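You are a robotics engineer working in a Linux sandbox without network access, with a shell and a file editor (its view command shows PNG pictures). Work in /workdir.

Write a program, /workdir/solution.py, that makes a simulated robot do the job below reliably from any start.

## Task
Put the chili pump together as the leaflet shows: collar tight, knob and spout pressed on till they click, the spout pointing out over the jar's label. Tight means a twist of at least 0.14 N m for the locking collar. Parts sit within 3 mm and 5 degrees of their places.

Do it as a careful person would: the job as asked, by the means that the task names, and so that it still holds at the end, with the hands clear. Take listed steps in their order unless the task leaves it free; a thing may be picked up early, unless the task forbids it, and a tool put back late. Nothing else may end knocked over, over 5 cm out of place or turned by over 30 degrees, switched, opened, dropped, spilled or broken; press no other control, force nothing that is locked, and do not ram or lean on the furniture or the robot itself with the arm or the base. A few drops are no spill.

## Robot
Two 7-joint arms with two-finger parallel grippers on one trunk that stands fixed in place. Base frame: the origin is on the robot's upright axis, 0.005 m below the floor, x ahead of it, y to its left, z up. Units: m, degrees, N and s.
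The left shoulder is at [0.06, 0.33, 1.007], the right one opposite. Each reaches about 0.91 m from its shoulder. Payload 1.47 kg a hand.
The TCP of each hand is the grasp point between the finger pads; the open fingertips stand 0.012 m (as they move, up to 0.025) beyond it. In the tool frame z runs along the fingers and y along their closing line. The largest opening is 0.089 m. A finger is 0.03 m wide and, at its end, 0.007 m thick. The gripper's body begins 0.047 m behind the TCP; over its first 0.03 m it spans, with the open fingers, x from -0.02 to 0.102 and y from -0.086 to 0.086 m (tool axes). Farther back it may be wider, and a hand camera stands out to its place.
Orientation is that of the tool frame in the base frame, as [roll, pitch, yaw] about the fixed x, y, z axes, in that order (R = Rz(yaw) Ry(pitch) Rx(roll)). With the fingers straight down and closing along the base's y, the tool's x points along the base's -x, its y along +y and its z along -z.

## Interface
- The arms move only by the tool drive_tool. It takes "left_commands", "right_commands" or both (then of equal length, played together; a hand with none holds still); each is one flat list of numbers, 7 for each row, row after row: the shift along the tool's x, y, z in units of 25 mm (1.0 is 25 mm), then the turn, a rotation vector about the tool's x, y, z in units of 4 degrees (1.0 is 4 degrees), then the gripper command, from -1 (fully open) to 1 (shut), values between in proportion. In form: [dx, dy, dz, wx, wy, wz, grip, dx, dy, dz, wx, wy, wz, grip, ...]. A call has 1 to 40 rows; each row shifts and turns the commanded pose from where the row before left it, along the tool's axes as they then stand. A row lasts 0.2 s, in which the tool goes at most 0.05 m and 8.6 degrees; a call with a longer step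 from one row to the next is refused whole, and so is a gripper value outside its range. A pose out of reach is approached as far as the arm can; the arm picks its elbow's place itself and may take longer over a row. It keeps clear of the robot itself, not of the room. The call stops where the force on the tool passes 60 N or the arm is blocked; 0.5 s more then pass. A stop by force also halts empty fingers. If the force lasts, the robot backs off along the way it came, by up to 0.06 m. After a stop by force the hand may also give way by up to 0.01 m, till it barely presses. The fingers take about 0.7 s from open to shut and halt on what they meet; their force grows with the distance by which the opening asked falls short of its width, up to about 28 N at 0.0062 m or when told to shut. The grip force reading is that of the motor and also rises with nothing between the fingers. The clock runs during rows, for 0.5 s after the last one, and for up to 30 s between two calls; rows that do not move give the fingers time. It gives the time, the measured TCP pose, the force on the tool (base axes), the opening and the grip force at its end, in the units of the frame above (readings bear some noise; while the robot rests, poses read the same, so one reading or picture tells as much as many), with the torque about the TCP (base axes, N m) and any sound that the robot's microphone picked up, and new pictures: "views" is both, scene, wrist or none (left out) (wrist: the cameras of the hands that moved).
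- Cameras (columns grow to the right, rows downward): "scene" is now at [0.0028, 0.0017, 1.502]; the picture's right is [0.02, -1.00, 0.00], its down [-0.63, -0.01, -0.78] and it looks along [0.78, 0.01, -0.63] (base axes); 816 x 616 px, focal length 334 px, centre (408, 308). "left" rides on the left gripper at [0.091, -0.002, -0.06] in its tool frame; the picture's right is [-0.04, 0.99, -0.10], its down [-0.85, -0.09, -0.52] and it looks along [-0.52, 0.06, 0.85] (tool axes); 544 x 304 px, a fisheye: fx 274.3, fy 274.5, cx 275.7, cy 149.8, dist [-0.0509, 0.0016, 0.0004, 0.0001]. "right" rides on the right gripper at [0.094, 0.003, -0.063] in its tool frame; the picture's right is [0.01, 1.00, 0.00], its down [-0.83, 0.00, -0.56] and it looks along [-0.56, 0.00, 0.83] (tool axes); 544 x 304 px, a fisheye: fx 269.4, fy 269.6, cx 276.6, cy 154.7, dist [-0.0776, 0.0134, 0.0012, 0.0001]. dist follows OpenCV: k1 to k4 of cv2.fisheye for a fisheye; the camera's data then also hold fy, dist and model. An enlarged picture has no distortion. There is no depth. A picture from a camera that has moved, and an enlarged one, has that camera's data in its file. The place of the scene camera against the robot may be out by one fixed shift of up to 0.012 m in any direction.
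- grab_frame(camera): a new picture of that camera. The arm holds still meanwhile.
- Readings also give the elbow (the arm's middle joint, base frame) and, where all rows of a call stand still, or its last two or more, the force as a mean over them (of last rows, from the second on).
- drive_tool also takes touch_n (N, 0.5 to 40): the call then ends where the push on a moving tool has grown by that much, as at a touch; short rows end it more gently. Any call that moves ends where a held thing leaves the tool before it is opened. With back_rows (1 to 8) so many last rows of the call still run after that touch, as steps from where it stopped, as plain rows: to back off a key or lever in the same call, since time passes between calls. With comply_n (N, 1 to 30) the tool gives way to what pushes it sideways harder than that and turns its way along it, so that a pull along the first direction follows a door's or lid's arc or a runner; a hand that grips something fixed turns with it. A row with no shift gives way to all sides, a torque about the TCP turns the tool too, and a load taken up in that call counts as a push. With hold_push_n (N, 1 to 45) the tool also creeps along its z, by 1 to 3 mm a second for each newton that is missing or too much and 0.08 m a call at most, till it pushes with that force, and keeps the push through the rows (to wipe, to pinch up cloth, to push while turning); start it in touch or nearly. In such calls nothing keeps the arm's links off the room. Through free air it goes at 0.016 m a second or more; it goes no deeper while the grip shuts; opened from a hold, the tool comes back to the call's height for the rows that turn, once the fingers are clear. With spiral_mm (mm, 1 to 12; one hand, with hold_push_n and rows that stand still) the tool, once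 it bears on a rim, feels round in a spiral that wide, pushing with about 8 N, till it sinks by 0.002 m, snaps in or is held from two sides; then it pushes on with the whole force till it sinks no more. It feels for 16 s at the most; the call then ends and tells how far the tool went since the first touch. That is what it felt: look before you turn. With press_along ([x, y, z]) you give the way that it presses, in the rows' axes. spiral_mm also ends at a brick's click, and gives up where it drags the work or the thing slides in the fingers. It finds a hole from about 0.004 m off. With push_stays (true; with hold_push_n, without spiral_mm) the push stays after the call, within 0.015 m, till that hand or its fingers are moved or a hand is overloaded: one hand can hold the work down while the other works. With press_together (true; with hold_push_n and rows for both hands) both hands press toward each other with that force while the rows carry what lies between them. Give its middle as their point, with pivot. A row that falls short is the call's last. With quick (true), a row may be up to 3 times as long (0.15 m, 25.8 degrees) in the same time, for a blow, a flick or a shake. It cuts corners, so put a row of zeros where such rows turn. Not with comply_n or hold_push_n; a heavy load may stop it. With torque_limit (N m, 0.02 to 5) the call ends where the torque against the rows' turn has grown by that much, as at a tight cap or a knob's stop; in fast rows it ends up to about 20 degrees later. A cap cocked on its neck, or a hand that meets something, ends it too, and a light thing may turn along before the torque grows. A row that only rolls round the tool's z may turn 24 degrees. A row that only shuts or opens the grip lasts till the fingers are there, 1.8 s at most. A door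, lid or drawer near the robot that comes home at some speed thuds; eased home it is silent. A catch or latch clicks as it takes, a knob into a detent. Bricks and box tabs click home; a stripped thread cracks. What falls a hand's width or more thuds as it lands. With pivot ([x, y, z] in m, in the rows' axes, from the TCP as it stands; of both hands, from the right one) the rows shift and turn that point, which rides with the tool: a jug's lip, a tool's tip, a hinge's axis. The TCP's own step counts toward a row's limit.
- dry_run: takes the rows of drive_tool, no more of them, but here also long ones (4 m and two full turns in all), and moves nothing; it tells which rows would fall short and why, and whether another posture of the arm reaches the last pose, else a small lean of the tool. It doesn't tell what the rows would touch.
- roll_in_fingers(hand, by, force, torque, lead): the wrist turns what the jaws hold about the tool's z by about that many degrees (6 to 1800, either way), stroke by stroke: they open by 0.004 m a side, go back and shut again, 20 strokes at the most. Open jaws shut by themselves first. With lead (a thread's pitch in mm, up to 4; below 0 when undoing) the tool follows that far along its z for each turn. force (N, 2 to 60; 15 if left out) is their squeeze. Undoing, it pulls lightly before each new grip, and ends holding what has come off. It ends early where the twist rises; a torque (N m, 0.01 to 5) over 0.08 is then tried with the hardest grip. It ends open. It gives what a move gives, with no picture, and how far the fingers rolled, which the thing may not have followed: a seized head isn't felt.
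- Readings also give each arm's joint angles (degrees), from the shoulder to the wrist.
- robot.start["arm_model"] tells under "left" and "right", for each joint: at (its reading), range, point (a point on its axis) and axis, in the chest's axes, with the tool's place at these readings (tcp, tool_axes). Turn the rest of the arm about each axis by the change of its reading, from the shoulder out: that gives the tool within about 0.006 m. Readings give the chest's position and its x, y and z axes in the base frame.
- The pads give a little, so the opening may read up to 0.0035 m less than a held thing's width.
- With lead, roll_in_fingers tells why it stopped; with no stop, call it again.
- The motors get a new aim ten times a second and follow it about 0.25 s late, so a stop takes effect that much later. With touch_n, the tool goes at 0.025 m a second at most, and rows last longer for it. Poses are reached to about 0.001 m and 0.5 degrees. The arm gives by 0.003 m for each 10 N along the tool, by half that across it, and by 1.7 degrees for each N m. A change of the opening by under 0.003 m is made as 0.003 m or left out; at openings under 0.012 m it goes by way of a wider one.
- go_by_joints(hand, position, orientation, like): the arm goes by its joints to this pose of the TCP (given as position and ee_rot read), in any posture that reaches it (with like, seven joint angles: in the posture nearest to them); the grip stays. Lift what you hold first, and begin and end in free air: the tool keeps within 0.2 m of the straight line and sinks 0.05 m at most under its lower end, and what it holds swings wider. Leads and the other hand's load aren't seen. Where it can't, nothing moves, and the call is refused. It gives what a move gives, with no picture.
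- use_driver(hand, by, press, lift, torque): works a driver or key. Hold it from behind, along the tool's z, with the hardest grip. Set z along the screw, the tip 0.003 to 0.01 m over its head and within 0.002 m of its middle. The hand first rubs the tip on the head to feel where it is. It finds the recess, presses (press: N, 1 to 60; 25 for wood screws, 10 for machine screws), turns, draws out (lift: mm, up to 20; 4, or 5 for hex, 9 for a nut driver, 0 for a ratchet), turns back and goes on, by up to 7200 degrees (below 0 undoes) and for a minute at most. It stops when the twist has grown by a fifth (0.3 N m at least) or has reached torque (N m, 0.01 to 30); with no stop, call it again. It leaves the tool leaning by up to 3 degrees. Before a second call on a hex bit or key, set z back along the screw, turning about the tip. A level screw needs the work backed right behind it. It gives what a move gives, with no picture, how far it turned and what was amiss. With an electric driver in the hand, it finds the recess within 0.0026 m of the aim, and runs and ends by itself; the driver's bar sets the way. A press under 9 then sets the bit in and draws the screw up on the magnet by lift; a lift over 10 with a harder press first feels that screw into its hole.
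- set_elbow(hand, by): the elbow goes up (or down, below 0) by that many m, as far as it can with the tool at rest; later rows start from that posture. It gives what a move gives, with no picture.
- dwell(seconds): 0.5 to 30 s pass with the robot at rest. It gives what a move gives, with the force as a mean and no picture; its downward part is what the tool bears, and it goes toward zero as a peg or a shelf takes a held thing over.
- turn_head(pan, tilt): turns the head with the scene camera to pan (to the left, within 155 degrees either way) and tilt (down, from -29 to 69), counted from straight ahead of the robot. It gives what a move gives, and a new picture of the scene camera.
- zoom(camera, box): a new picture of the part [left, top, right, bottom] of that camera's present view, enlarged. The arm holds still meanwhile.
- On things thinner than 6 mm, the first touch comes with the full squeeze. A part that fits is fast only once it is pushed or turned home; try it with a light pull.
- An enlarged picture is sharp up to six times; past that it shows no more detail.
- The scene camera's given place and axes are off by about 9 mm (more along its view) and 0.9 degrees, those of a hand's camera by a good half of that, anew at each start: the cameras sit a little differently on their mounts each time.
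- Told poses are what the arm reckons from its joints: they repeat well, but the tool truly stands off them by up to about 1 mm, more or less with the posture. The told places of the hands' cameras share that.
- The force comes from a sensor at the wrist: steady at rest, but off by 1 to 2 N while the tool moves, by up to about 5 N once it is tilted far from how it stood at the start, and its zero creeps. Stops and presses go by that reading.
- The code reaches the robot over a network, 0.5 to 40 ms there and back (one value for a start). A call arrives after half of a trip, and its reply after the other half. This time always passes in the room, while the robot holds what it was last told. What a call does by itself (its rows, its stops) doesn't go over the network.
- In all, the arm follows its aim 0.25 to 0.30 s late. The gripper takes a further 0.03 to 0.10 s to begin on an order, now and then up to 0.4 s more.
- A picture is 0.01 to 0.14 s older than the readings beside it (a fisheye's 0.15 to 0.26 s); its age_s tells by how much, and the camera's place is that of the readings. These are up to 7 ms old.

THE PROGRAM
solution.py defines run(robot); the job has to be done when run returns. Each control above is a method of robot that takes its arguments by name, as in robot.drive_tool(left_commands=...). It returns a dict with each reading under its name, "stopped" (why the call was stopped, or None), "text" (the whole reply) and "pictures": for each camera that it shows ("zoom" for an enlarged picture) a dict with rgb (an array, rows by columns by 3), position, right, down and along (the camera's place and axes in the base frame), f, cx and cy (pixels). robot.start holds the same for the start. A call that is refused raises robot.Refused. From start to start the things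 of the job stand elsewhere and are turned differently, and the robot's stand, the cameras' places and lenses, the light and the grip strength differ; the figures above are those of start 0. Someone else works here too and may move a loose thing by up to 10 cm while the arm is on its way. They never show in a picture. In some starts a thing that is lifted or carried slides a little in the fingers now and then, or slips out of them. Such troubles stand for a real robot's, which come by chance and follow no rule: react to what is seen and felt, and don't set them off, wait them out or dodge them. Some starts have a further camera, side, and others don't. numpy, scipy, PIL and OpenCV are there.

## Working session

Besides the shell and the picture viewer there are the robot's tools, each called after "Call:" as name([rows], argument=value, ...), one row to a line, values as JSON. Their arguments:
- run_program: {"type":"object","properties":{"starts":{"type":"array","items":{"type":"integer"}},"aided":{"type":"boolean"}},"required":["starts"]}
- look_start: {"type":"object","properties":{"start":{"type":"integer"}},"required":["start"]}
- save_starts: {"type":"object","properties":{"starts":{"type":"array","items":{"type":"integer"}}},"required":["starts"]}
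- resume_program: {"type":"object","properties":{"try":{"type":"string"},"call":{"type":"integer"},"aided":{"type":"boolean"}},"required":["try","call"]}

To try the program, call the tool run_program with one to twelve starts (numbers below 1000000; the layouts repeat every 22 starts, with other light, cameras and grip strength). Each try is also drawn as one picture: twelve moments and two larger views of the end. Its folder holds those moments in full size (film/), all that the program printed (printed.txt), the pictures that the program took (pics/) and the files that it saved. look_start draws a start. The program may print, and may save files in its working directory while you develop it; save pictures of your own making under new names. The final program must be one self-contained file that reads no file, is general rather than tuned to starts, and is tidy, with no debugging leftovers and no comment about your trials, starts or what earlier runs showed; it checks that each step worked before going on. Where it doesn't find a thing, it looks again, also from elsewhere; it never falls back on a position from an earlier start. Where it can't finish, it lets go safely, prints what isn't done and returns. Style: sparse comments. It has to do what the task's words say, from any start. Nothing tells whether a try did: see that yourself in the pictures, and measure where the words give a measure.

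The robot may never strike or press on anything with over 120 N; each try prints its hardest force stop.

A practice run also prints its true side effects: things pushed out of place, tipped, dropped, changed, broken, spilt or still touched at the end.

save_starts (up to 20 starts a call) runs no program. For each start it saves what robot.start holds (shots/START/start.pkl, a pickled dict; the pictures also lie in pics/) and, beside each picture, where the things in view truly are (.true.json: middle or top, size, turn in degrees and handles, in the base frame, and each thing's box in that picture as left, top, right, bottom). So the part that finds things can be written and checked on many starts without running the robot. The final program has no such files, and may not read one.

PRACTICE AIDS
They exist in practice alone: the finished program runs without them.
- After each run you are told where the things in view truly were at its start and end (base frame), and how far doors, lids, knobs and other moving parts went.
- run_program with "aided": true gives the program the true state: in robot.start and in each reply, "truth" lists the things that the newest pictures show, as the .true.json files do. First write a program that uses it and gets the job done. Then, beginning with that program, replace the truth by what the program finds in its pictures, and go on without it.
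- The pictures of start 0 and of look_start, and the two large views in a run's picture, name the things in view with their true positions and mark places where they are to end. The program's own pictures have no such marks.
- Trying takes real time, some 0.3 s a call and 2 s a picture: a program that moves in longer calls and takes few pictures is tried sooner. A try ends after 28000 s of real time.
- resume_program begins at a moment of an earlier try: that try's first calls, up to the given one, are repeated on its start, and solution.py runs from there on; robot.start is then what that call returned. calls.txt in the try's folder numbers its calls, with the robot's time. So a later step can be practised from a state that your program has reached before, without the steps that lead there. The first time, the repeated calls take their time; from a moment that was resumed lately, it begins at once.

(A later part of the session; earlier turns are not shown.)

```bash
cd /workdir; cat src/g_plan.py src/h_rig.py
```

```text
# ---------------------------------------------------------------- choosing grasps and ways

SPARE = 0.012  # the fingers open this much wider than a part
STANDOFF, LIFT = 0.06, 0.035


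class Grasps:
    """Tool poses in a part's frame, with the width that each grips and a cost."""

    def __init__(self, rows):
        self.poses, self.widths, self.costs = (np.array(column) for column in zip(*rows))


def pinches(handle, width, half_length, depths, azimuths, extra=lambda azimuth: 0):
    """The ways to pinch a cylinder that lies along the handle's z."""
    line = np.outer(np.linspace(-half_length, half_length, 15), UP)
    for tilt, aside, depth in itertools.product(range(-140, 141, 10), (-0.008, 0, 0.008), depths):
        pad = turn('y', tilt) @ DOWN @ shift(aside, 0, -depth)
        x, _, z = apply(inv(pad), line).T
        covered = np.mean((np.abs(x) < 0.0135) & (z < -0.001) & (z > -0.04))
        cost = 3 * (1 - covered) ** 2 + 15 * abs(aside) + 0.3 * (1 - depth / max(depths))
        for azimuth in azimuths:
            yield handle @ turn('z', azimuth) @ pad @ shift(z=-fingertip(width)), width, cost + extra(azimuth)


def opened(width):
    return gripper(round((width + SPARE) * 1000))


@functools.lru_cache(None)
def grasps_of(name):
    shallow = (0.003, 0.0055, 0.008)
    if name == 'body':  # it swings in the fingers unless they close along its long side
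        rows = pinches(shift(0, BARREL_Y, 0.143), 0.032, 0.019, (0.012, 0.02), range(0, 360, 15),
                       lambda azimuth: 7 * abs(np.sin(np.radians(azimuth))))
    elif name == 'spout':
        tube = pose(rotation(swing(UP, SPOUT_PATH[6] - SPOUT_PATH[5])), SPOUT_PATH[5:7].mean(0))
        rows = [*pinches(shift(z=0.012), 0.022, 0.008, shallow, range(0, 360, 15)),
                *pinches(tube, 0.010, 0.012, (0.003,), (0, 180), lambda azimuth: 3)]
    else:
        height, width, half_length, depths = {'plunger': (0.088, 0.008, 0.012, (0.004, 0.008, 0.014)),
                                              'collar': (0.011, 0.044, 0.008, shallow),
                                              'knob': (0.011, 0.036, 0.007, shallow)}[name]
        rows = pinches(shift(z=height), width, half_length, depths, [0])
    return Grasps([row for row in rows if SHAPES[name].distance(apply(row[0], opened(row[1]).points)).min() > 0.003])


def twins(name, T):
    """The poses that look the same as this one."""
    if name not in ROUND:
        return T[None]
    start = heading(T[2]) if abs(T[2, 2]) < 0.9 else 0
    return T @ spins(start + np.arange(0, 360, 15))


class Planner:
    def __init__(self, world):
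        self.world = world

    def costs(self, arm, name, poses, grasps, rise):
        """Tool poses and their costs, for each pose of a part and each grasp, with room to rise from there."""
        tools = poses[:, None] @ grasps.poses
        cost = np.where(tools[..., 2, 2] < -0.25, grasps.costs, np.inf)
        for move, slack, weight in ((lambda T: T, 0, 0.6), (lambda T: shift(z=rise) @ T, 0.2, 0.4), (backed, 0.6, 0.01)):
            left = np.isfinite(cost)
            cost[left] += weight * arm.strain(move(tools[left]), slack)
        things = self.world.besides(name)
        for width in np.unique(grasps.widths):
            reach = shift(z=fingertip(width) - fingertip(width + SPARE))
            left = np.isfinite(cost) & (grasps.widths == width)
            free = self.world.hand_clearance(tools[left] @ reach, opened(width).corners, things)
            cost[left] += np.where(free > 0.001, np.maximum(1 - free / 0.004, 0) ** 2, np.inf)
        return tools, cost

    def best(self, name, tools, cost, widths):
        """The index and the cost of the cheapest tool pose that passes a close check."""
        things, found, least = self.world.besides(name), None, np.inf
        for flat in np.argsort(cost, axis=None)[:400]:
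            index = np.unravel_index(flat, cost.shape)
            if cost[index] >= least:
                break
            way = tools[index] @ np.array([shift(z=-back) for back in (0, 0.012, 0.03, STANDOFF)])
            free = self.world.hand_clearance(way, opened(widths[index[-1]]).points, things)
            total = cost[index] + 1.5 * max(1 - free[1:].min() / 0.01, 0) ** 2 + 2 * max(1 - free[0] / 0.0025, 0)
            if free.min() > 0.001 and total < least:
                found, least = index, total
        return found, least

    def homes(self, name):
        """The poses in which a part may be set on the pump, with a cost. The spout can be turned afterwards."""
        if name != 'spout':
            poses = twins(name, self.world.seat(name))
            return poses, np.zeros(len(poses))
        yaws = np.arange(-105, 106, 15)
        return self.world.seat(name) @ spins(yaws), 0.8 * (yaws != 0) + np.abs(yaws) / 90

    def to_pump(self, arm, name, grasps):
        poses, extra = self.homes(name)
        tools, cost = self.costs(arm, name, poses, grasps, self.world.rise(name))
        return tools, cost + extra[:, None]

    def stopovers(self, arms, name):
        """Poses on the table from which some hand can take the part to the pump, with what that costs."""
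        spots, room = self.world.free_spots(name)
        shape, grasps, part = SHAPES[name], grasps_of(name), self.world.things[name]
        distances = np.array([norm((spots - arm.shoulder)[:, :2]) for arm in arms])
        crowding = 3 * np.maximum(0.045 - room, 0) + np.maximum(0.12 - inside(self.world.table, spots), 0)
        wishes = (distances.max(0), distances.max(0) + 2 * crowding, (distances.max(0) + 2 * distances[0]) / 3,
                  (distances.max(0) + 2 * distances[1]) / 3, norm(spots - part.at) / 2)
        chosen = {np.argmin(wish + crowding) for wish in wishes if len(spots)}
        stances = [np.eye(4)] if name in ROUND else []
        if name not in ROUND or part.pose[2, 2] < 0.5:
            tilts = {'body': [np.eye(4)], 'spout': ON_ITS_SIDE}.get(name, [turn('y', 90)])
            stances += [spin @ tilt for tilt in tilts for spin in spins(range(0, 360, 20))]
        poses = [shift(*spots[k]) @ resting(shape, stance) for k in chosen for stance in stances]
        onward = np.full(len(poses), np.inf)
        for arm in arms:
            rest = self.to_pump(arm, name, grasps)[1].min(0)
            for k, T in enumerate(poses):
                onward[k] = min(onward[k], self.costs(arm, name, twins(name, T), cheapest(grasps, rest), LIFT)[1].min())
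        rolling = [name in ROUND and T[2, 2] < 0.5 for T in poses]
        return [(twin, cost + 1.5 + 3 * rolls) for T, cost, rolls in zip(poses, onward, rolling)
                for twin in twins(name, T) if np.isfinite(cost)]

    def destinations(self, arms, name, holds):
        """For each arm's grasps: tool poses to take the part to, their costs, and how many of them are on the pump."""
        found = {}
        for arm, grasps in holds.items():
            tools, cost = self.to_pump(arm, name, grasps)
            found[arm] = tools, cost, len(tools)
        if min(cost.min() for _, cost, _ in found.values()) > 3.5 + 3 * (name == 'spout'):
            stops = self.stopovers(arms, name)
            for arm, grasps in holds.items() if stops else ():
                poses, onward = (np.array(column) for column in zip(*stops))
                tools, cost = self.costs(arm, name, poses, grasps, LIFT)
                direct_tools, direct_cost, count = found[arm]
                found[arm] = np.vstack([direct_tools, tools]), np.vstack([direct_cost, cost + onward[:, None]]), count
        return found

    def pick(self, arms, name):
        """The arm, tool pose and width with which to take a part so that it can be brought on its way."""
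        part, grasps, picks, holds = self.world.things[name], grasps_of(name), {}, {}
        for arm in arms:
            cost = self.costs(arm, name, twins(name, part.pose), grasps, LIFT)[1].min(0)
            if name == 'body':
                cost += 0.3 * arm.strain(lifted(part) @ grasps.poses)
            holds[arm] = cheapest(grasps, cost, 600)
            tools, cost = self.costs(arm, name, twins(name, part.pose), holds[arm], LIFT)
            picks[arm] = tools, cost - np.nan_to_num(cost.min(0), posinf=0)
        choices = []
        for arm, (_, onward, _) in self.destinations(arms, name, holds).items():
            tools, cost = picks[arm]
            index, total = self.best(name, tools, cost + onward.min(0), holds[arm].widths)
            if index:
                choices.append((total, arm, tools[index], holds[arm].widths[index[1]]))
        if not choices:
            raise Trouble(f'no hand can take the {name} to the pump')
        return min(choices, key=lambda choice: choice[0])[1:]

    def place(self, arms, load):
        """The tool pose at which to set the held part down, and whether that is on the pump."""
        tools, cost, count = self.destinations(arms, load.name, {load.arm: Grasps([(load.grasp, load.width, 0)])})[load.arm]
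        index, _ = self.best(load.name, tools, cost, [load.width])
        if not index:
            raise Trouble(f'there is no place for the {load.name} as it is held')
        return tools[index], index[0] < count

    def lay_aside(self, load):
        """The tool pose at which to lay the held part on a free spot nearby."""
        spots, _ = self.world.free_spots(load.name)
        spots = spots[np.argsort(norm(spots - self.world.things[load.name].at))[:60:6]]
        poses = [shift(*spot) @ resting(SHAPES[load.name], spin @ tilt)
                 for spot in spots for tilt in rests(load.name, True) for spin in spins(range(0, 360, 20))]
        tools, cost = self.costs(load.arm, load.name, np.reshape(poses, (-1, 4, 4)), Grasps([(load.grasp, load.width, 0)]), LIFT)
        index, _ = self.best(load.name, tools, cost, [load.width])
        if not index:
            raise Trouble(f'there is no free spot for the {load.name}')
        return tools[index]

    def way(self, arm, start, goal, points, things, upright):
        """Tool poses from start to goal that keep the points, which ride with the tool, clear of things."""
        a, b = coordinates(start, upright), coordinates(goal, upright)
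        b[6] = a[6] + wrap(b[6] - a[6])
        ends = self.world.hand_clearance(np.array([start, goal]), points, things)
        routes = []
        for lap, lift, pull, lean in itertools.product((0, -360 * np.sign(b[6] - a[6])),
                                                       (0, 0.04, 0.08, 0.13, 0.2, 0.28), (0, 0.06, 0.13, 0.22), (1, 0)):
            keys = np.array([a, a, b, b])
            keys[2:, 6] += lap
            keys[1:3, :2] -= pull * unit(keys[1:3, :2] - arm.shoulder[:2]) * (norm(keys[1:3, None, :2] - arm.shoulder[:2]) > 0.4)
            keys[1:3, 2] = np.maximum(keys[1:3, 2], keys[:, 2].min() + lift)
            keys[1:3, 3:6] *= lean
            routes.append((norm(np.diff(keys[:, :3], axis=0)).sum() + 2 * pull + abs(lap) / 1000 + 0.2 * (1 - lean), keys))
        for _, keys in sorted(routes, key=lambda route: route[0]):
            tools = traced(keys, upright)
            if np.isfinite(arm.strain(tools[3:], 1)).all():
                some = tools[::3]
                near_ends = [end + 0.15 * norm(some[:, :3, 3] - T[:3, 3]) for end, T in zip(ends, (start, goal))]
                wanted = np.minimum(np.minimum(*near_ends), 0.025) - 0.003
                if all((self.world.hand_clearance(some[k::4], points, things) > wanted[k::4]).all() for k in range(4)):
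                    return tools
        raise Trouble('there is no clear way')


def cheapest(grasps, cost, count=150):
    kept = np.argsort(cost)[:max(1, min(count, np.isfinite(cost).sum()))]
    return Grasps(zip(grasps.poses[kept], grasps.widths[kept], cost[kept]))


def backed(tools, distance=STANDOFF):
    return tools @ shift(z=-distance)


def lifted(part):
    """The part's pose when just picked up. The body is also stood upright, about its lowest point."""
    if part.name != 'body':
        return shift(z=LIFT) @ part.pose
    points = part.point(part.shape.points)
    low = points[points[:, 2] < points[:, 2].min() + 0.004].mean(0)
    T = shift(*low) @ pose(rotation(swing(part.pose[:3, 2], UP))) @ shift(*-low) @ part.pose
    return shift(z=LIFT + points[:, 2].min() - apply(T, part.shape.points)[:, 2].min()) @ T


def coordinates(tool, upright):
    """Place, lean and spin of a tool pose; upright is the tool's turn when there is neither lean nor spin."""
    R = tool[:3, :3] @ upright[:3, :3].T
    lean = swing(UP, R[:, 2])
    return np.r_[tool[:3, 3], lean, heading(rotation(-lean) @ R[:, 0])]


def traced(keys, upright):
    """Tool poses along the key coordinates, about 5 mm or 1.5 degrees apart."""
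    rows = [keys[0]]
    for a, b in zip(keys, keys[1:]):
        change = b - a
        steps = max(norm(change[:3]) / 0.005, (np.degrees(norm(change[3:6])) + abs(change[6])) / 1.5)
        rows += list(np.linspace(a, b, int(np.ceil(steps)) + 1)[1:])
    return np.array([pose(rotation(row[3:6]) @ (turn('z', row[6]) @ upright)[:3, :3], row[:3]) for row in rows])


# ---------------------------------------------------------------- talking to the robot

def camera_pose(picture):
    left, _, right = np.linalg.svd(np.transpose([picture['right'], picture['down'], picture['along']]))
    return pose(left @ right, picture['position'])


def straight(start, goal, length=0.005, degrees=2):
    change = offset(goal, start)
    steps = int(max(norm(change[:3]) / length, np.degrees(norm(change[3:])) / degrees)) + 1
    return [nudged(start, change * k / steps) for k in range(steps + 1)]


class Rig:
    def __init__(self, robot):
        self.robot, self.state = robot, dict(robot.start)
        self.arms = [Arm(name, robot.start) for name in ('left', 'right')]
        self.grips = {arm: -1.0 for arm in self.arms}
        self.lenses = {name: robot.start['pictures'][name] for name in ('scene', 'left', 'right')}
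        self.mounts = {arm.name: inv(self.tool(arm)) @ camera_pose(self.lenses[arm.name]) for arm in self.arms}
        self.corrections = {name: np.eye(4) for name in self.lenses}
        self.clicks = 0

    def call(self, control, **arguments):
        try:
            reply = getattr(self.robot, control)(**arguments)
        except self.robot.Refused as refusal:
            raise Trouble(f'{control} was refused: {refusal}')
        self.state.update(reply)
        self.clicks += 'click' in reply['text']
        return reply

    def reading(self, arm, what):
        return np.array(self.state[f'{arm.name}_{what}'])

    def tool(self, arm):
        return pose(Rotation.from_euler('xyz', self.reading(arm, 'ee_rot'), degrees=True).as_matrix(),
                    self.reading(arm, 'position'))

    def width(self, arm):
        return float(self.reading(arm, 'gripper_width'))

    def gripper(self, arm):
        return gripper(round(self.width(arm) * 1000))

    def links(self, arm):
        return arm.links(self.tool(arm), self.reading(arm, 'elbow'))

    def rows(self, arm, steps, **options):
        """Plays steps (shift, then rotation vector, in the tool's axes); tells why it stopped, if it did."""
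        rows = [[*step[:3] / 0.025, *np.degrees(step[3:]) / 4, self.grips[arm]] for step in steps]
        for first in range(0, len(rows), 40):
            commands = {f'{arm.name}_commands': np.ravel(rows[first:first + 40]).tolist()}
            stopped = self.call('drive_tool', **commands, **options)['stopped']
            if stopped:
                return stopped

    def drive(self, arm, tools, **options):
        steps = [offset(inv(a) @ b, np.eye(4)) for a, b in zip(tools, tools[1:])]
        return self.rows(arm, [*steps, np.zeros(6)], **options)

    def move(self, arm, goal):
        stopped = self.drive(arm, straight(self.tool(arm), goal, 0.012, 5))
        if stopped or norm(self.tool(arm)[:3, 3] - goal[:3, 3]) > 0.006:
            raise Trouble(stopped or 'the hand fell short')

    def creep(self, arm, goal, force):
        """Goes slowly toward the goal till something resists with that force; tells the distance left."""
        left = np.inf
        for _ in range(6):
            stopped = self.drive(arm, straight(self.tool(arm), goal, 0.003), touch_n=force)
            before, left = left, norm(self.tool(arm)[:3, 3] - goal[:3, 3])
            if not stopped or before - left < 0.001:
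                break
        return left

    def downward(self, arm):
        return -self.tool(arm)[2, :3]

    def grip(self, arm, width):
        self.grips[arm] = float(np.clip(1 - 2 * width / OPEN, -1, 1))
        self.rows(arm, np.zeros((2, 6)))

    def turn_head(self, point):
        toward = point - self.lenses['scene']['position']
        reply = self.call('turn_head', pan=float(heading(toward)), tilt=float(min(angle(toward, UP) - 90, 69)))
        self.lenses['scene'] = reply['pictures']['scene']

    def camera(self, name):
        for arm in self.arms:
            if arm.name == name:
                return self.tool(arm) @ self.mounts[name] @ self.corrections[name]
        return camera_pose(self.lenses[name]) @ self.corrections[name]

    def view(self, name, picture):
        camera = Thing(name, None, camera_pose(picture) @ self.corrections[name], (0.0002,) * 3 + (0.12,) * 3)
        view = View(picture, camera)
        for arm in self.arms:
            view.screens += [Thing('gripper', self.gripper(arm).screen, self.tool(arm)), self.links(arm)]
        return view

    def overview(self):
        return self.view('scene', self.call('grab_frame', camera='scene')['pictures']['scene'])

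    def zoom(self, name, point, radius):
        """An enlarged view around a point, or None if that camera does not face it."""
        lens, local = self.lenses[name], apply(inv(self.camera(name)), point)
        if local[2] < 0.02:
            return None
        size = np.array(lens['rgb'].shape[1::-1])
        half = max(radius / local[2], 50 / lens['f']) * (np.ones(2) if 'dist' in lens else size / size[1])
        flat = local[:2] / local[2] + half * np.array([(0, 0), (-1, -1), (1, -1), (1, 1), (-1, 1)])
        if 'dist' in lens:
            flat = cv2.fisheye.distortPoints(flat[None], np.eye(3), np.array(lens['dist'], float))[0]
        middle, *corners = flat * [lens['f'], lens.get('fy', lens['f'])] + [lens['cx'], lens['cy']]
        if (middle < 5).any() or (middle > size - 5).any():
            return None
        low, high = np.sort(corners, axis=0)[1:3]
        span = np.minimum(high - low, size)
        low = np.clip(low, 0, size - span)
        return self.view(name, self.call('zoom', camera=name, box=np.r_[low, low + span].round(1).tolist())['pictures']['zoom'])

    def shoot(self, point, radius):
        return [view for view in (self.zoom(name, point, radius) for name in self.lenses) if view]
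```

```bash
cd /workdir; cat src/i_eyes.py dev/debug.py
```

```text
# ---------------------------------------------------------------- finding things

SURE, LIKELY = 0.58, 0.45  # shares of a thing's edges that must show
LABEL = np.array(list(itertools.product(np.linspace(-0.035, 0.035, 9), [-0.071], np.linspace(0.05, 0.09, 6))))


def rests(name, usual):
    """The ways in which a thing may be tilted as it lies."""
    if usual:
        return ON_ITS_SIDE if name == 'spout' else [np.eye(4)]
    if name in ROUND:
        return [turn('y', a) for a in ((25, 75, 90, 105) if name == 'plunger' else (22, 90, 160, 180))]
    if name == 'spout':
        return [np.eye(4)] + [turn('y', b) @ turn('z', a) for a in (-20, 20) for b in (-115, -80, 80, 115)]
    if name == 'body':
        return [turn(axis, s * a) for axis in 'xy' for s in (-1, 1) for a in (20, 42, 62, 82, 103, 125, 148)]
    return []


def doubt_of(name):
    return (0.006, 0.006, 0.004, *(0.3 if name in ('jar', 'board', 'leaflet') else 10,) * 2, 8)


def trial(thing, views, others, reaches):
    """Fits a guess without keeping any change to the cameras; tells how well it shows."""
    stands = [view.camera.pose for view in views]
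    fit([thing], views, reaches, others)
    score = agreement(thing, views, others)
    for view, stand in zip(views, stands):
        view.camera.pose = stand
    return score


class Eyes:
    def __init__(self, rig, world):
        self.rig, self.world = rig, world
        self.whites = {}

    def calibrate_hand(self, arm):
        """Finds how a hand's camera truly sits, from how it sees its own fingers."""
        rig, views = self.rig, []
        for width, sides in ((0.02, [0]), (0.055, [-1, 1]), (OPEN, [-1, 1])):
            rig.grip(arm, width)
            width, tool = rig.width(arm), rig.tool(arm)
            for side in sides:
                view = rig.zoom(arm.name, apply(tool, (0, side * (width / 2 + 0.004), fingertip(width) - 0.016)), 0.034)
                view.marks, view.screens = [Thing('fingers', finger_outline(width), np.eye(4))], []
                views.append(view)
        camera = Thing(arm.name, None, rig.mounts[arm.name], (0.006,) * 3 + (0.6,) * 3)
        for view in views:
            view.camera = camera
        camera.pose = shift(*-best_shift([(view, view.marks[0]) for view in views], 0.015, 0.001)) @ camera.pose
        fit([], views, (0.0015, 0.001, 0.0006, 0.0004, 0.0003))
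        if np.mean([agreement(view.marks[0], [view]) for view in views]) < LIKELY:
            return False
        rig.corrections[arm.name] = inv(rig.mounts[arm.name]) @ camera.pose
        return True

    def find_board(self):
        """The blue board's known size also tells how high the table is."""
        view = self.rig.overview()
        width, height = view.size
        white = np.median(view.rgb[height // 4:height // 2, width // 3:2 * width // 3].reshape(-1, 3), axis=0)
        blue = cv2.morphologyEx(colours(view, white)['blue'].astype(np.uint8), cv2.MORPH_OPEN, np.ones((3, 3)))
        _, labels, stats, _ = cv2.connectedComponentsWithStats(blue)
        for label in 1 + np.argsort(-stats[1:, cv2.CC_STAT_AREA])[:8]:
            flat = view.on_level(np.argwhere(labels == label)[:, ::-1], view.camera.at[2] - 1) - view.camera.at
            centre, sides, yaw = cv2.minAreaRect(flat[:, :2].astype(np.float32))
            toward = np.r_[centre, -1] * 2 * BOARD_HALF[0] / max(*sides, 1e-6)
            if 0.55 * max(sides) < min(sides) < 0.9 * max(sides) and 0.6 < norm(toward) < 1.4:
                views = [self.rig.zoom('scene', view.camera.at + toward, 0.2)]
                T = shift(*view.camera.at + toward - BOARD_TOP * UP) @ turn('z', yaw + 90 * (sides[1] > sides[0]))
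                boards = [Thing('board', SHAPES['board'], T @ spin, (0.03, 0.03, 0.03, 0.1, 0.1, 8)) for spin in spins((0, 180))]
                scores = [trial(board, views, (), (0.015, 0.008, 0.004, 0.002, 0.001)) for board in boards]
                if max(scores) > LIKELY:
                    self.world.things['board'] = boards[np.argmax(scores)]
                    return True
        return False

    def find_table(self):
        """The table is the plain stretch around the board. The hands stay over it, or close to the robot."""
        world, view, board = self.world, self.rig.overview(), self.world.things['board']
        spots = np.stack(np.meshgrid(np.arange(0.2, 1.2, 0.004), np.arange(-1.1, 1.1, 0.004), [board.at[2]]), -1)[:, :, 0]
        pixels = view.project(spots)[0]
        rough = cv2.morphologyEx(view.sample(view.blurred(1.2), pixels), cv2.MORPH_GRADIENT, np.ones((3, 3))).max(-1)
        around = norm(spots - board.at - 0.2 * unit(board.at * [1, 1, 0])) < 0.3
        plain = (rough < 3 + 2 * np.percentile(rough[around], 30)) & view.holds(pixels)
        labels = cv2.connectedComponents(cv2.morphologyEx(plain.astype(np.uint8), cv2.MORPH_OPEN, np.ones((5, 5))), connectivity=4)[1]
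        top = spots[labels == 1 + np.bincount(labels[around], minlength=2)[1:].argmax()][:, :2]
        top = np.vstack([top, board.point(board.shape.points)[:, :2]])
        own = [arm.shoulder[:2] * [1, 1.35] + (x, 0) for arm in self.rig.arms for x in (-0.2, 0.35)]
        world.level, world.table, world.room = board.at[2], ConvexHull(top).equations, ConvexHull(np.vstack([top, own])).equations

    def survey(self):
        """Finds the big things by the head's camera, then brings that camera into line with those of the hands."""
        rig, world = self.rig, self.world
        self.find_table()
        board, wide = world.things['board'], rig.overview()
        for name in ('leaflet', 'jar'):
            score, thing = self.best_guess(name, [wide], rests(name, True), board.at, 0.8)
            if score > LIKELY:
                world.things[name] = thing
        things = list(world.things.values())
        views = rig.shoot((board.at + world.things.get('jar', board).middle) / 2, 0.3)
        scene, *hands = views
        error = best_shift([(view, thing) for view in hands for thing in things if thing.name != 'leaflet'], 0.056, 0.004)
        for item in [*things, scene.camera]:
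            item.pose = shift(*error) @ item.pose
            item.doubt = (0.02,) * 3 + (2,) * 3 if item is scene.camera else (0.02, 0.02, 0.02, 0.1, 0.1, 5)
        fit(things, views, (0.012, 0.008, 0.005, 0.003, 0.002, 0.0015, 0.001))
        rig.corrections['scene'] = inv(camera_pose(rig.lenses['scene'])) @ scene.camera.pose
        self.find_table()
        for view in views:
            pixels = view.project(world.ground(board.at, 0.5, 0.02))[0]
            self.whites[view.camera.name] = np.median(view.sample(view.rgb, pixels[view.holds(pixels)]), axis=0)
        return agreement(board, views, things) > LIKELY

    def tint(self, thing, views):
        """How far the knob is red and the collar dark where they are thought to be."""
        colour = {'knob': 'red', 'collar': 'dark'}.get(thing.name)
        if not colour:
            return 1
        points = thing.point(thing.shape.middle + 0.6 * (thing.shape.points - thing.shape.middle))
        seen = []
        for view in views:
            pixels = view.project(view.visible(points, self.world.besides(thing.name)))[0]
            seen += list(view.sample(colours(view, self.whites.get(view.camera.name, 128))[colour].astype(np.float32), pixels))
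        return min(1, 2 * np.sum(seen) / (len(seen) + 1))

    def score(self, thing, views):
        others = self.world.besides(thing.name)
        score = trial(thing, views, others, search_step(thing.shape) * np.array([1.5, 1, 0.5, 0.25]))
        solid = [other for other in others if other.name in ('jar', 'board', 'leaflet', *self.world.fitted)]
        sunk = -self.world.clearance(thing.point(thing.shape.points), solid).min() if self.whites else 0
        return score * self.tint(thing, views) * np.clip(1.5 - sunk / 0.012, 0, 1)

    def best_guess(self, name, views, tilts, centre, radius, height=None):
        world, best = self.world, (0, None)
        spots = world.ground(centre, radius, search_step(SHAPES[name]))
        if height is not None:
            spots[:, 2] = height
        for view in views:
            lift = 0.4 * SHAPES[name].radius * UP
            for T in search(view, name, tilts, view.visible(spots + lift, world.besides(name, 'board')) - lift):
                thing = Thing(name, SHAPES[name], T, doubt_of(name))
                best = max(best, (self.score(thing, views), thing), key=lambda guess: guess[0])
            if best[0] > SURE:
                break
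        return best

    def close_views(self, thing):
        return self.rig.shoot(thing.middle, max(0.05, 1.15 * thing.shape.radius))

    def check(self, thing):
        """Takes a fresh, close look at a thing and refines its pose; tells how well it shows."""
        views, others = self.close_views(thing), self.world.besides(thing.name)
        thing.doubt, thing.doubt_axes = doubt_of(thing.name), np.eye(3)
        score = trial(thing, views, others, (0.005, 0.003, 0.0015, 0.0008, 0.0005))
        if angle(thing.pose[:3, 2], UP) < 2:
            thing.pose = shift(*thing.middle) @ pose(levelled(thing.pose)[:3, :3]) @ shift(*-thing.shape.middle)
        return score * self.tint(thing, views)

    def confirm(self, name):
        """Whether a thing is still where it was last seen."""
        thing = copy.copy(self.world.things.get(name))
        if thing and self.check(thing) > SURE:
            self.world.things[name] = thing
            return True
        return False

    def seek(self, name, centre, radius, usual, height=None):
        """Searches fresh pictures around a point; gives the score and the best guess."""
        score, thing = self.best_guess(name, self.rig.shoot(centre, radius), rests(name, usual), centre, 1.4 * radius, height)
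        return (self.check(thing), thing) if score > 0.35 else (0, None)

    def read_label(self):
        """Turns the jar's frame so that its -y side has the label; tells whether that could be seen."""
        jar, votes = self.world.things['jar'], 0
        for view, side in itertools.product(self.close_views(jar), (1, -1)):
            points = view.visible(jar.point(LABEL * [1, side, 1]), self.world.things.values())
            if len(points) > 15:
                red = view.sample(colours(view, self.whites.get(view.camera.name, 128))['red'].astype(np.float32), view.project(points)[0])
                facing = unit(view.camera.at - points[0]) @ jar.pose[:3, 1] * -side
                votes += side * facing * len(points) / len(LABEL) * (min(red.mean(), 0.45) / 0.15 - 1)
        if votes < 0:
            jar.pose = jar.pose @ turn('z', 180)
        return abs(votes) > 0.3


# ======== dev hooks
import time as _t, pickle as _p, traceback as _tb
np.set_printoptions(precision=4, suppress=True, linewidth=170)
_D = dict(n=0, truth={}, views=[], job=None, depth=0)
def _log(*a):
    with open('log.txt', 'a') as f: print(f"{_D['job'].rig.state['time_s']:6.1f}" if _D['job'] else '', ' ' * _D['depth'], *a, file=f)
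def _pz(T): return f"{T[:3,3].round(4)} lean {angle(T[:3,2],UP):.1f}@{heading(T[:3,2]):.0f} x@{heading(T[:3,0]):.1f}"
_call = Rig.call
def call(self, control, **k):
    r = _call(self, control, **k)
    for t in r.get('truth') or []: _D['truth'][t['name'].split()[-1]] = t
    if control not in ('zoom', 'grab_frame'):
        h = k.get('hand') or ('left' if 'left_commands' in k else 'right')
        extra = [l.split('; the commanded')[0].replace('the force on the tool changed by as much as was asked', 'TOUCH') for l in r['text'].split('\n') if not l.startswith(('left_', 'right_', 'chest', 'head', 'time_s', 'truth', 'left joints', 'right joints'))]
        o = {a: b for a, b in k.items() if not a.endswith('commands') and a not in ('pivot', 'press_along')}
        _log('.', h[0], len(k.get(h + '_commands', [])) // 7, o or '', r[h + '_position'], r[h + '_ee_rot'], 'F', r[h + '_force'], 'Mz', r[h + '_torque'][2], 'w', r[h + '_gripper_width'], *extra)
    return r
Rig.call = call
def _draw(tag, views, things):
    ims = []
    for v in views:
        im = v.rgb.copy()
        for t in things:
            for p in v.trace(t, _D['job'].world.besides())[2]: cv2.circle(im, tuple(int(x) for x in np.round(p * 16)), 14, (0, 255, 0), -1, cv2.LINE_AA, 4)
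        ims.append(np.pad(im, ((0, max(0, 616 - im.shape[0])), (0, 0), (0, 0)))[:616])
    _D['n'] += 1
    if ims: cv2.imwrite(f"d{_D['n']:03d}_{tag}.jpg", np.hstack(ims)[..., ::-1], [1, 80])
    return f"d{_D['n']:03d}"
_shoot = Rig.shoot
def shoot(self, *a):
    _D['views'] = _shoot(self, *a); return _D['views']
Rig.shoot = shoot
def _err(t):
    tr = _D['truth'].get(t.name)
    return '' if not tr else f"err {((t.middle - tr['centre']) * 1000).round(1)} true yaw {tr['yaw']} tilt {tr['tilt']}"
def _wrap(cls, name, after=None, before=None):
    f = getattr(cls, name)
    def g(self, *a, **k):
        if cls is Job: _D['job'] = self if hasattr(self, 'rig') else None
        if before is not False: _log(name, before(self, *a) if before else '')
        _D['depth'] += 1; t0 = _t.process_time()
        try: r = f(self, *a, **k)
        except Trouble as e:
            if not hasattr(e, 'seen'): e.seen = 1; _log('TROUBLE in', name, e)
            raise
        finally: _D['depth'] -= 1
        if after: _log(name, '->', after(self, r, *a), f'{_t.process_time() - t0:.1f}s')
        return r
    setattr(cls, name, g)
def _dump(tag):
    j = _D['job']; w = j.world
    _p.dump(dict(things={n: t.pose for n, t in w.things.items()}, fitted=w.fitted, level=w.level, table=w.table, room=w.room, tools=[j.rig.tool(a) for a in j.rig.arms],
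                 load=j.load and (j.load.arm.name, j.load.name, j.load.grasp, j.load.width)), open(f"w{_D['n']:03d}_{tag}.pkl", 'wb')); return f"w{_D['n']:03d}"
_wrap(Eyes, 'calibrate_hand', lambda s, r, arm: (r, (offset(s.rig.corrections[arm.name], np.eye(4)) * [1000, 1000, 1000, 57.3, 57.3, 57.3]).round(2)), False)
_wrap(Eyes, 'survey', lambda s, r: (r, s.world.level, (offset(s.rig.corrections['scene'], np.eye(4)) * [1000, 1000, 1000, 57.3, 57.3, 57.3]).round(2), list(s.world.things), _draw('survey', _D['views'], s.world.besides())), False)
_wrap(Eyes, 'check', lambda s, r, t: f"{t.name} {r:.2f} {_pz(t.pose)} {_err(t)} {_draw(t.name, _D['views'], [t])}", False)
_wrap(Eyes, 'best_guess', lambda s, r, n, v, tilts, *a: f"{n} {len(tilts)} {r[0]:.2f}", False)
_wrap(Planner, 'pick', lambda s, r, *a: (r[0].name, _pz(r[1]), r[2]), lambda s, *a: _dump('pick'))
_wrap(Planner, 'place', lambda s, r, *a: (_pz(r[0]), r[1]), lambda s, *a: _dump('place'))
_wrap(Job, 'prepare')
_wrap(Job, 'travel', None, lambda s, arm, g: arm.name + ' ' + _pz(g))
_wrap(Job, 'advance', lambda s, r, n: (n, r, np.round(s.world.misfit(n), 4)), lambda s, n: n)
_wrap(Job, 'look_at_load', lambda s, r: f"{agreement(s.world.things[s.load.name], _D['views'], s.world.besides()):.2f} {_pz(s.world.things[s.load.name].pose)} {_err(s.world.things[s.load.name])} {_draw('load', _D['views'], [s.world.things[s.load.name]])}", False)
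_wrap(Job, 'align', lambda s, r, *a: f"{r is not None and _pz(r)} {_draw('align', _D['views'], [s.world.things[n] for n in {s.load.name, 'body'}])}")
_wrap(Job, 'sink', lambda s, r, h: (r, round((s.rig.tool(s.load.arm) - h)[2, 3], 4)))
_wrap(Job, 'stroke', lambda s, r, *a: (r[0].name, _pz(r[1]), r[3]), False)
for _n in ('tighten', 'swivel', 'press', 'let_go', 'set_down', 'peek'): _wrap(Job, _n)
```

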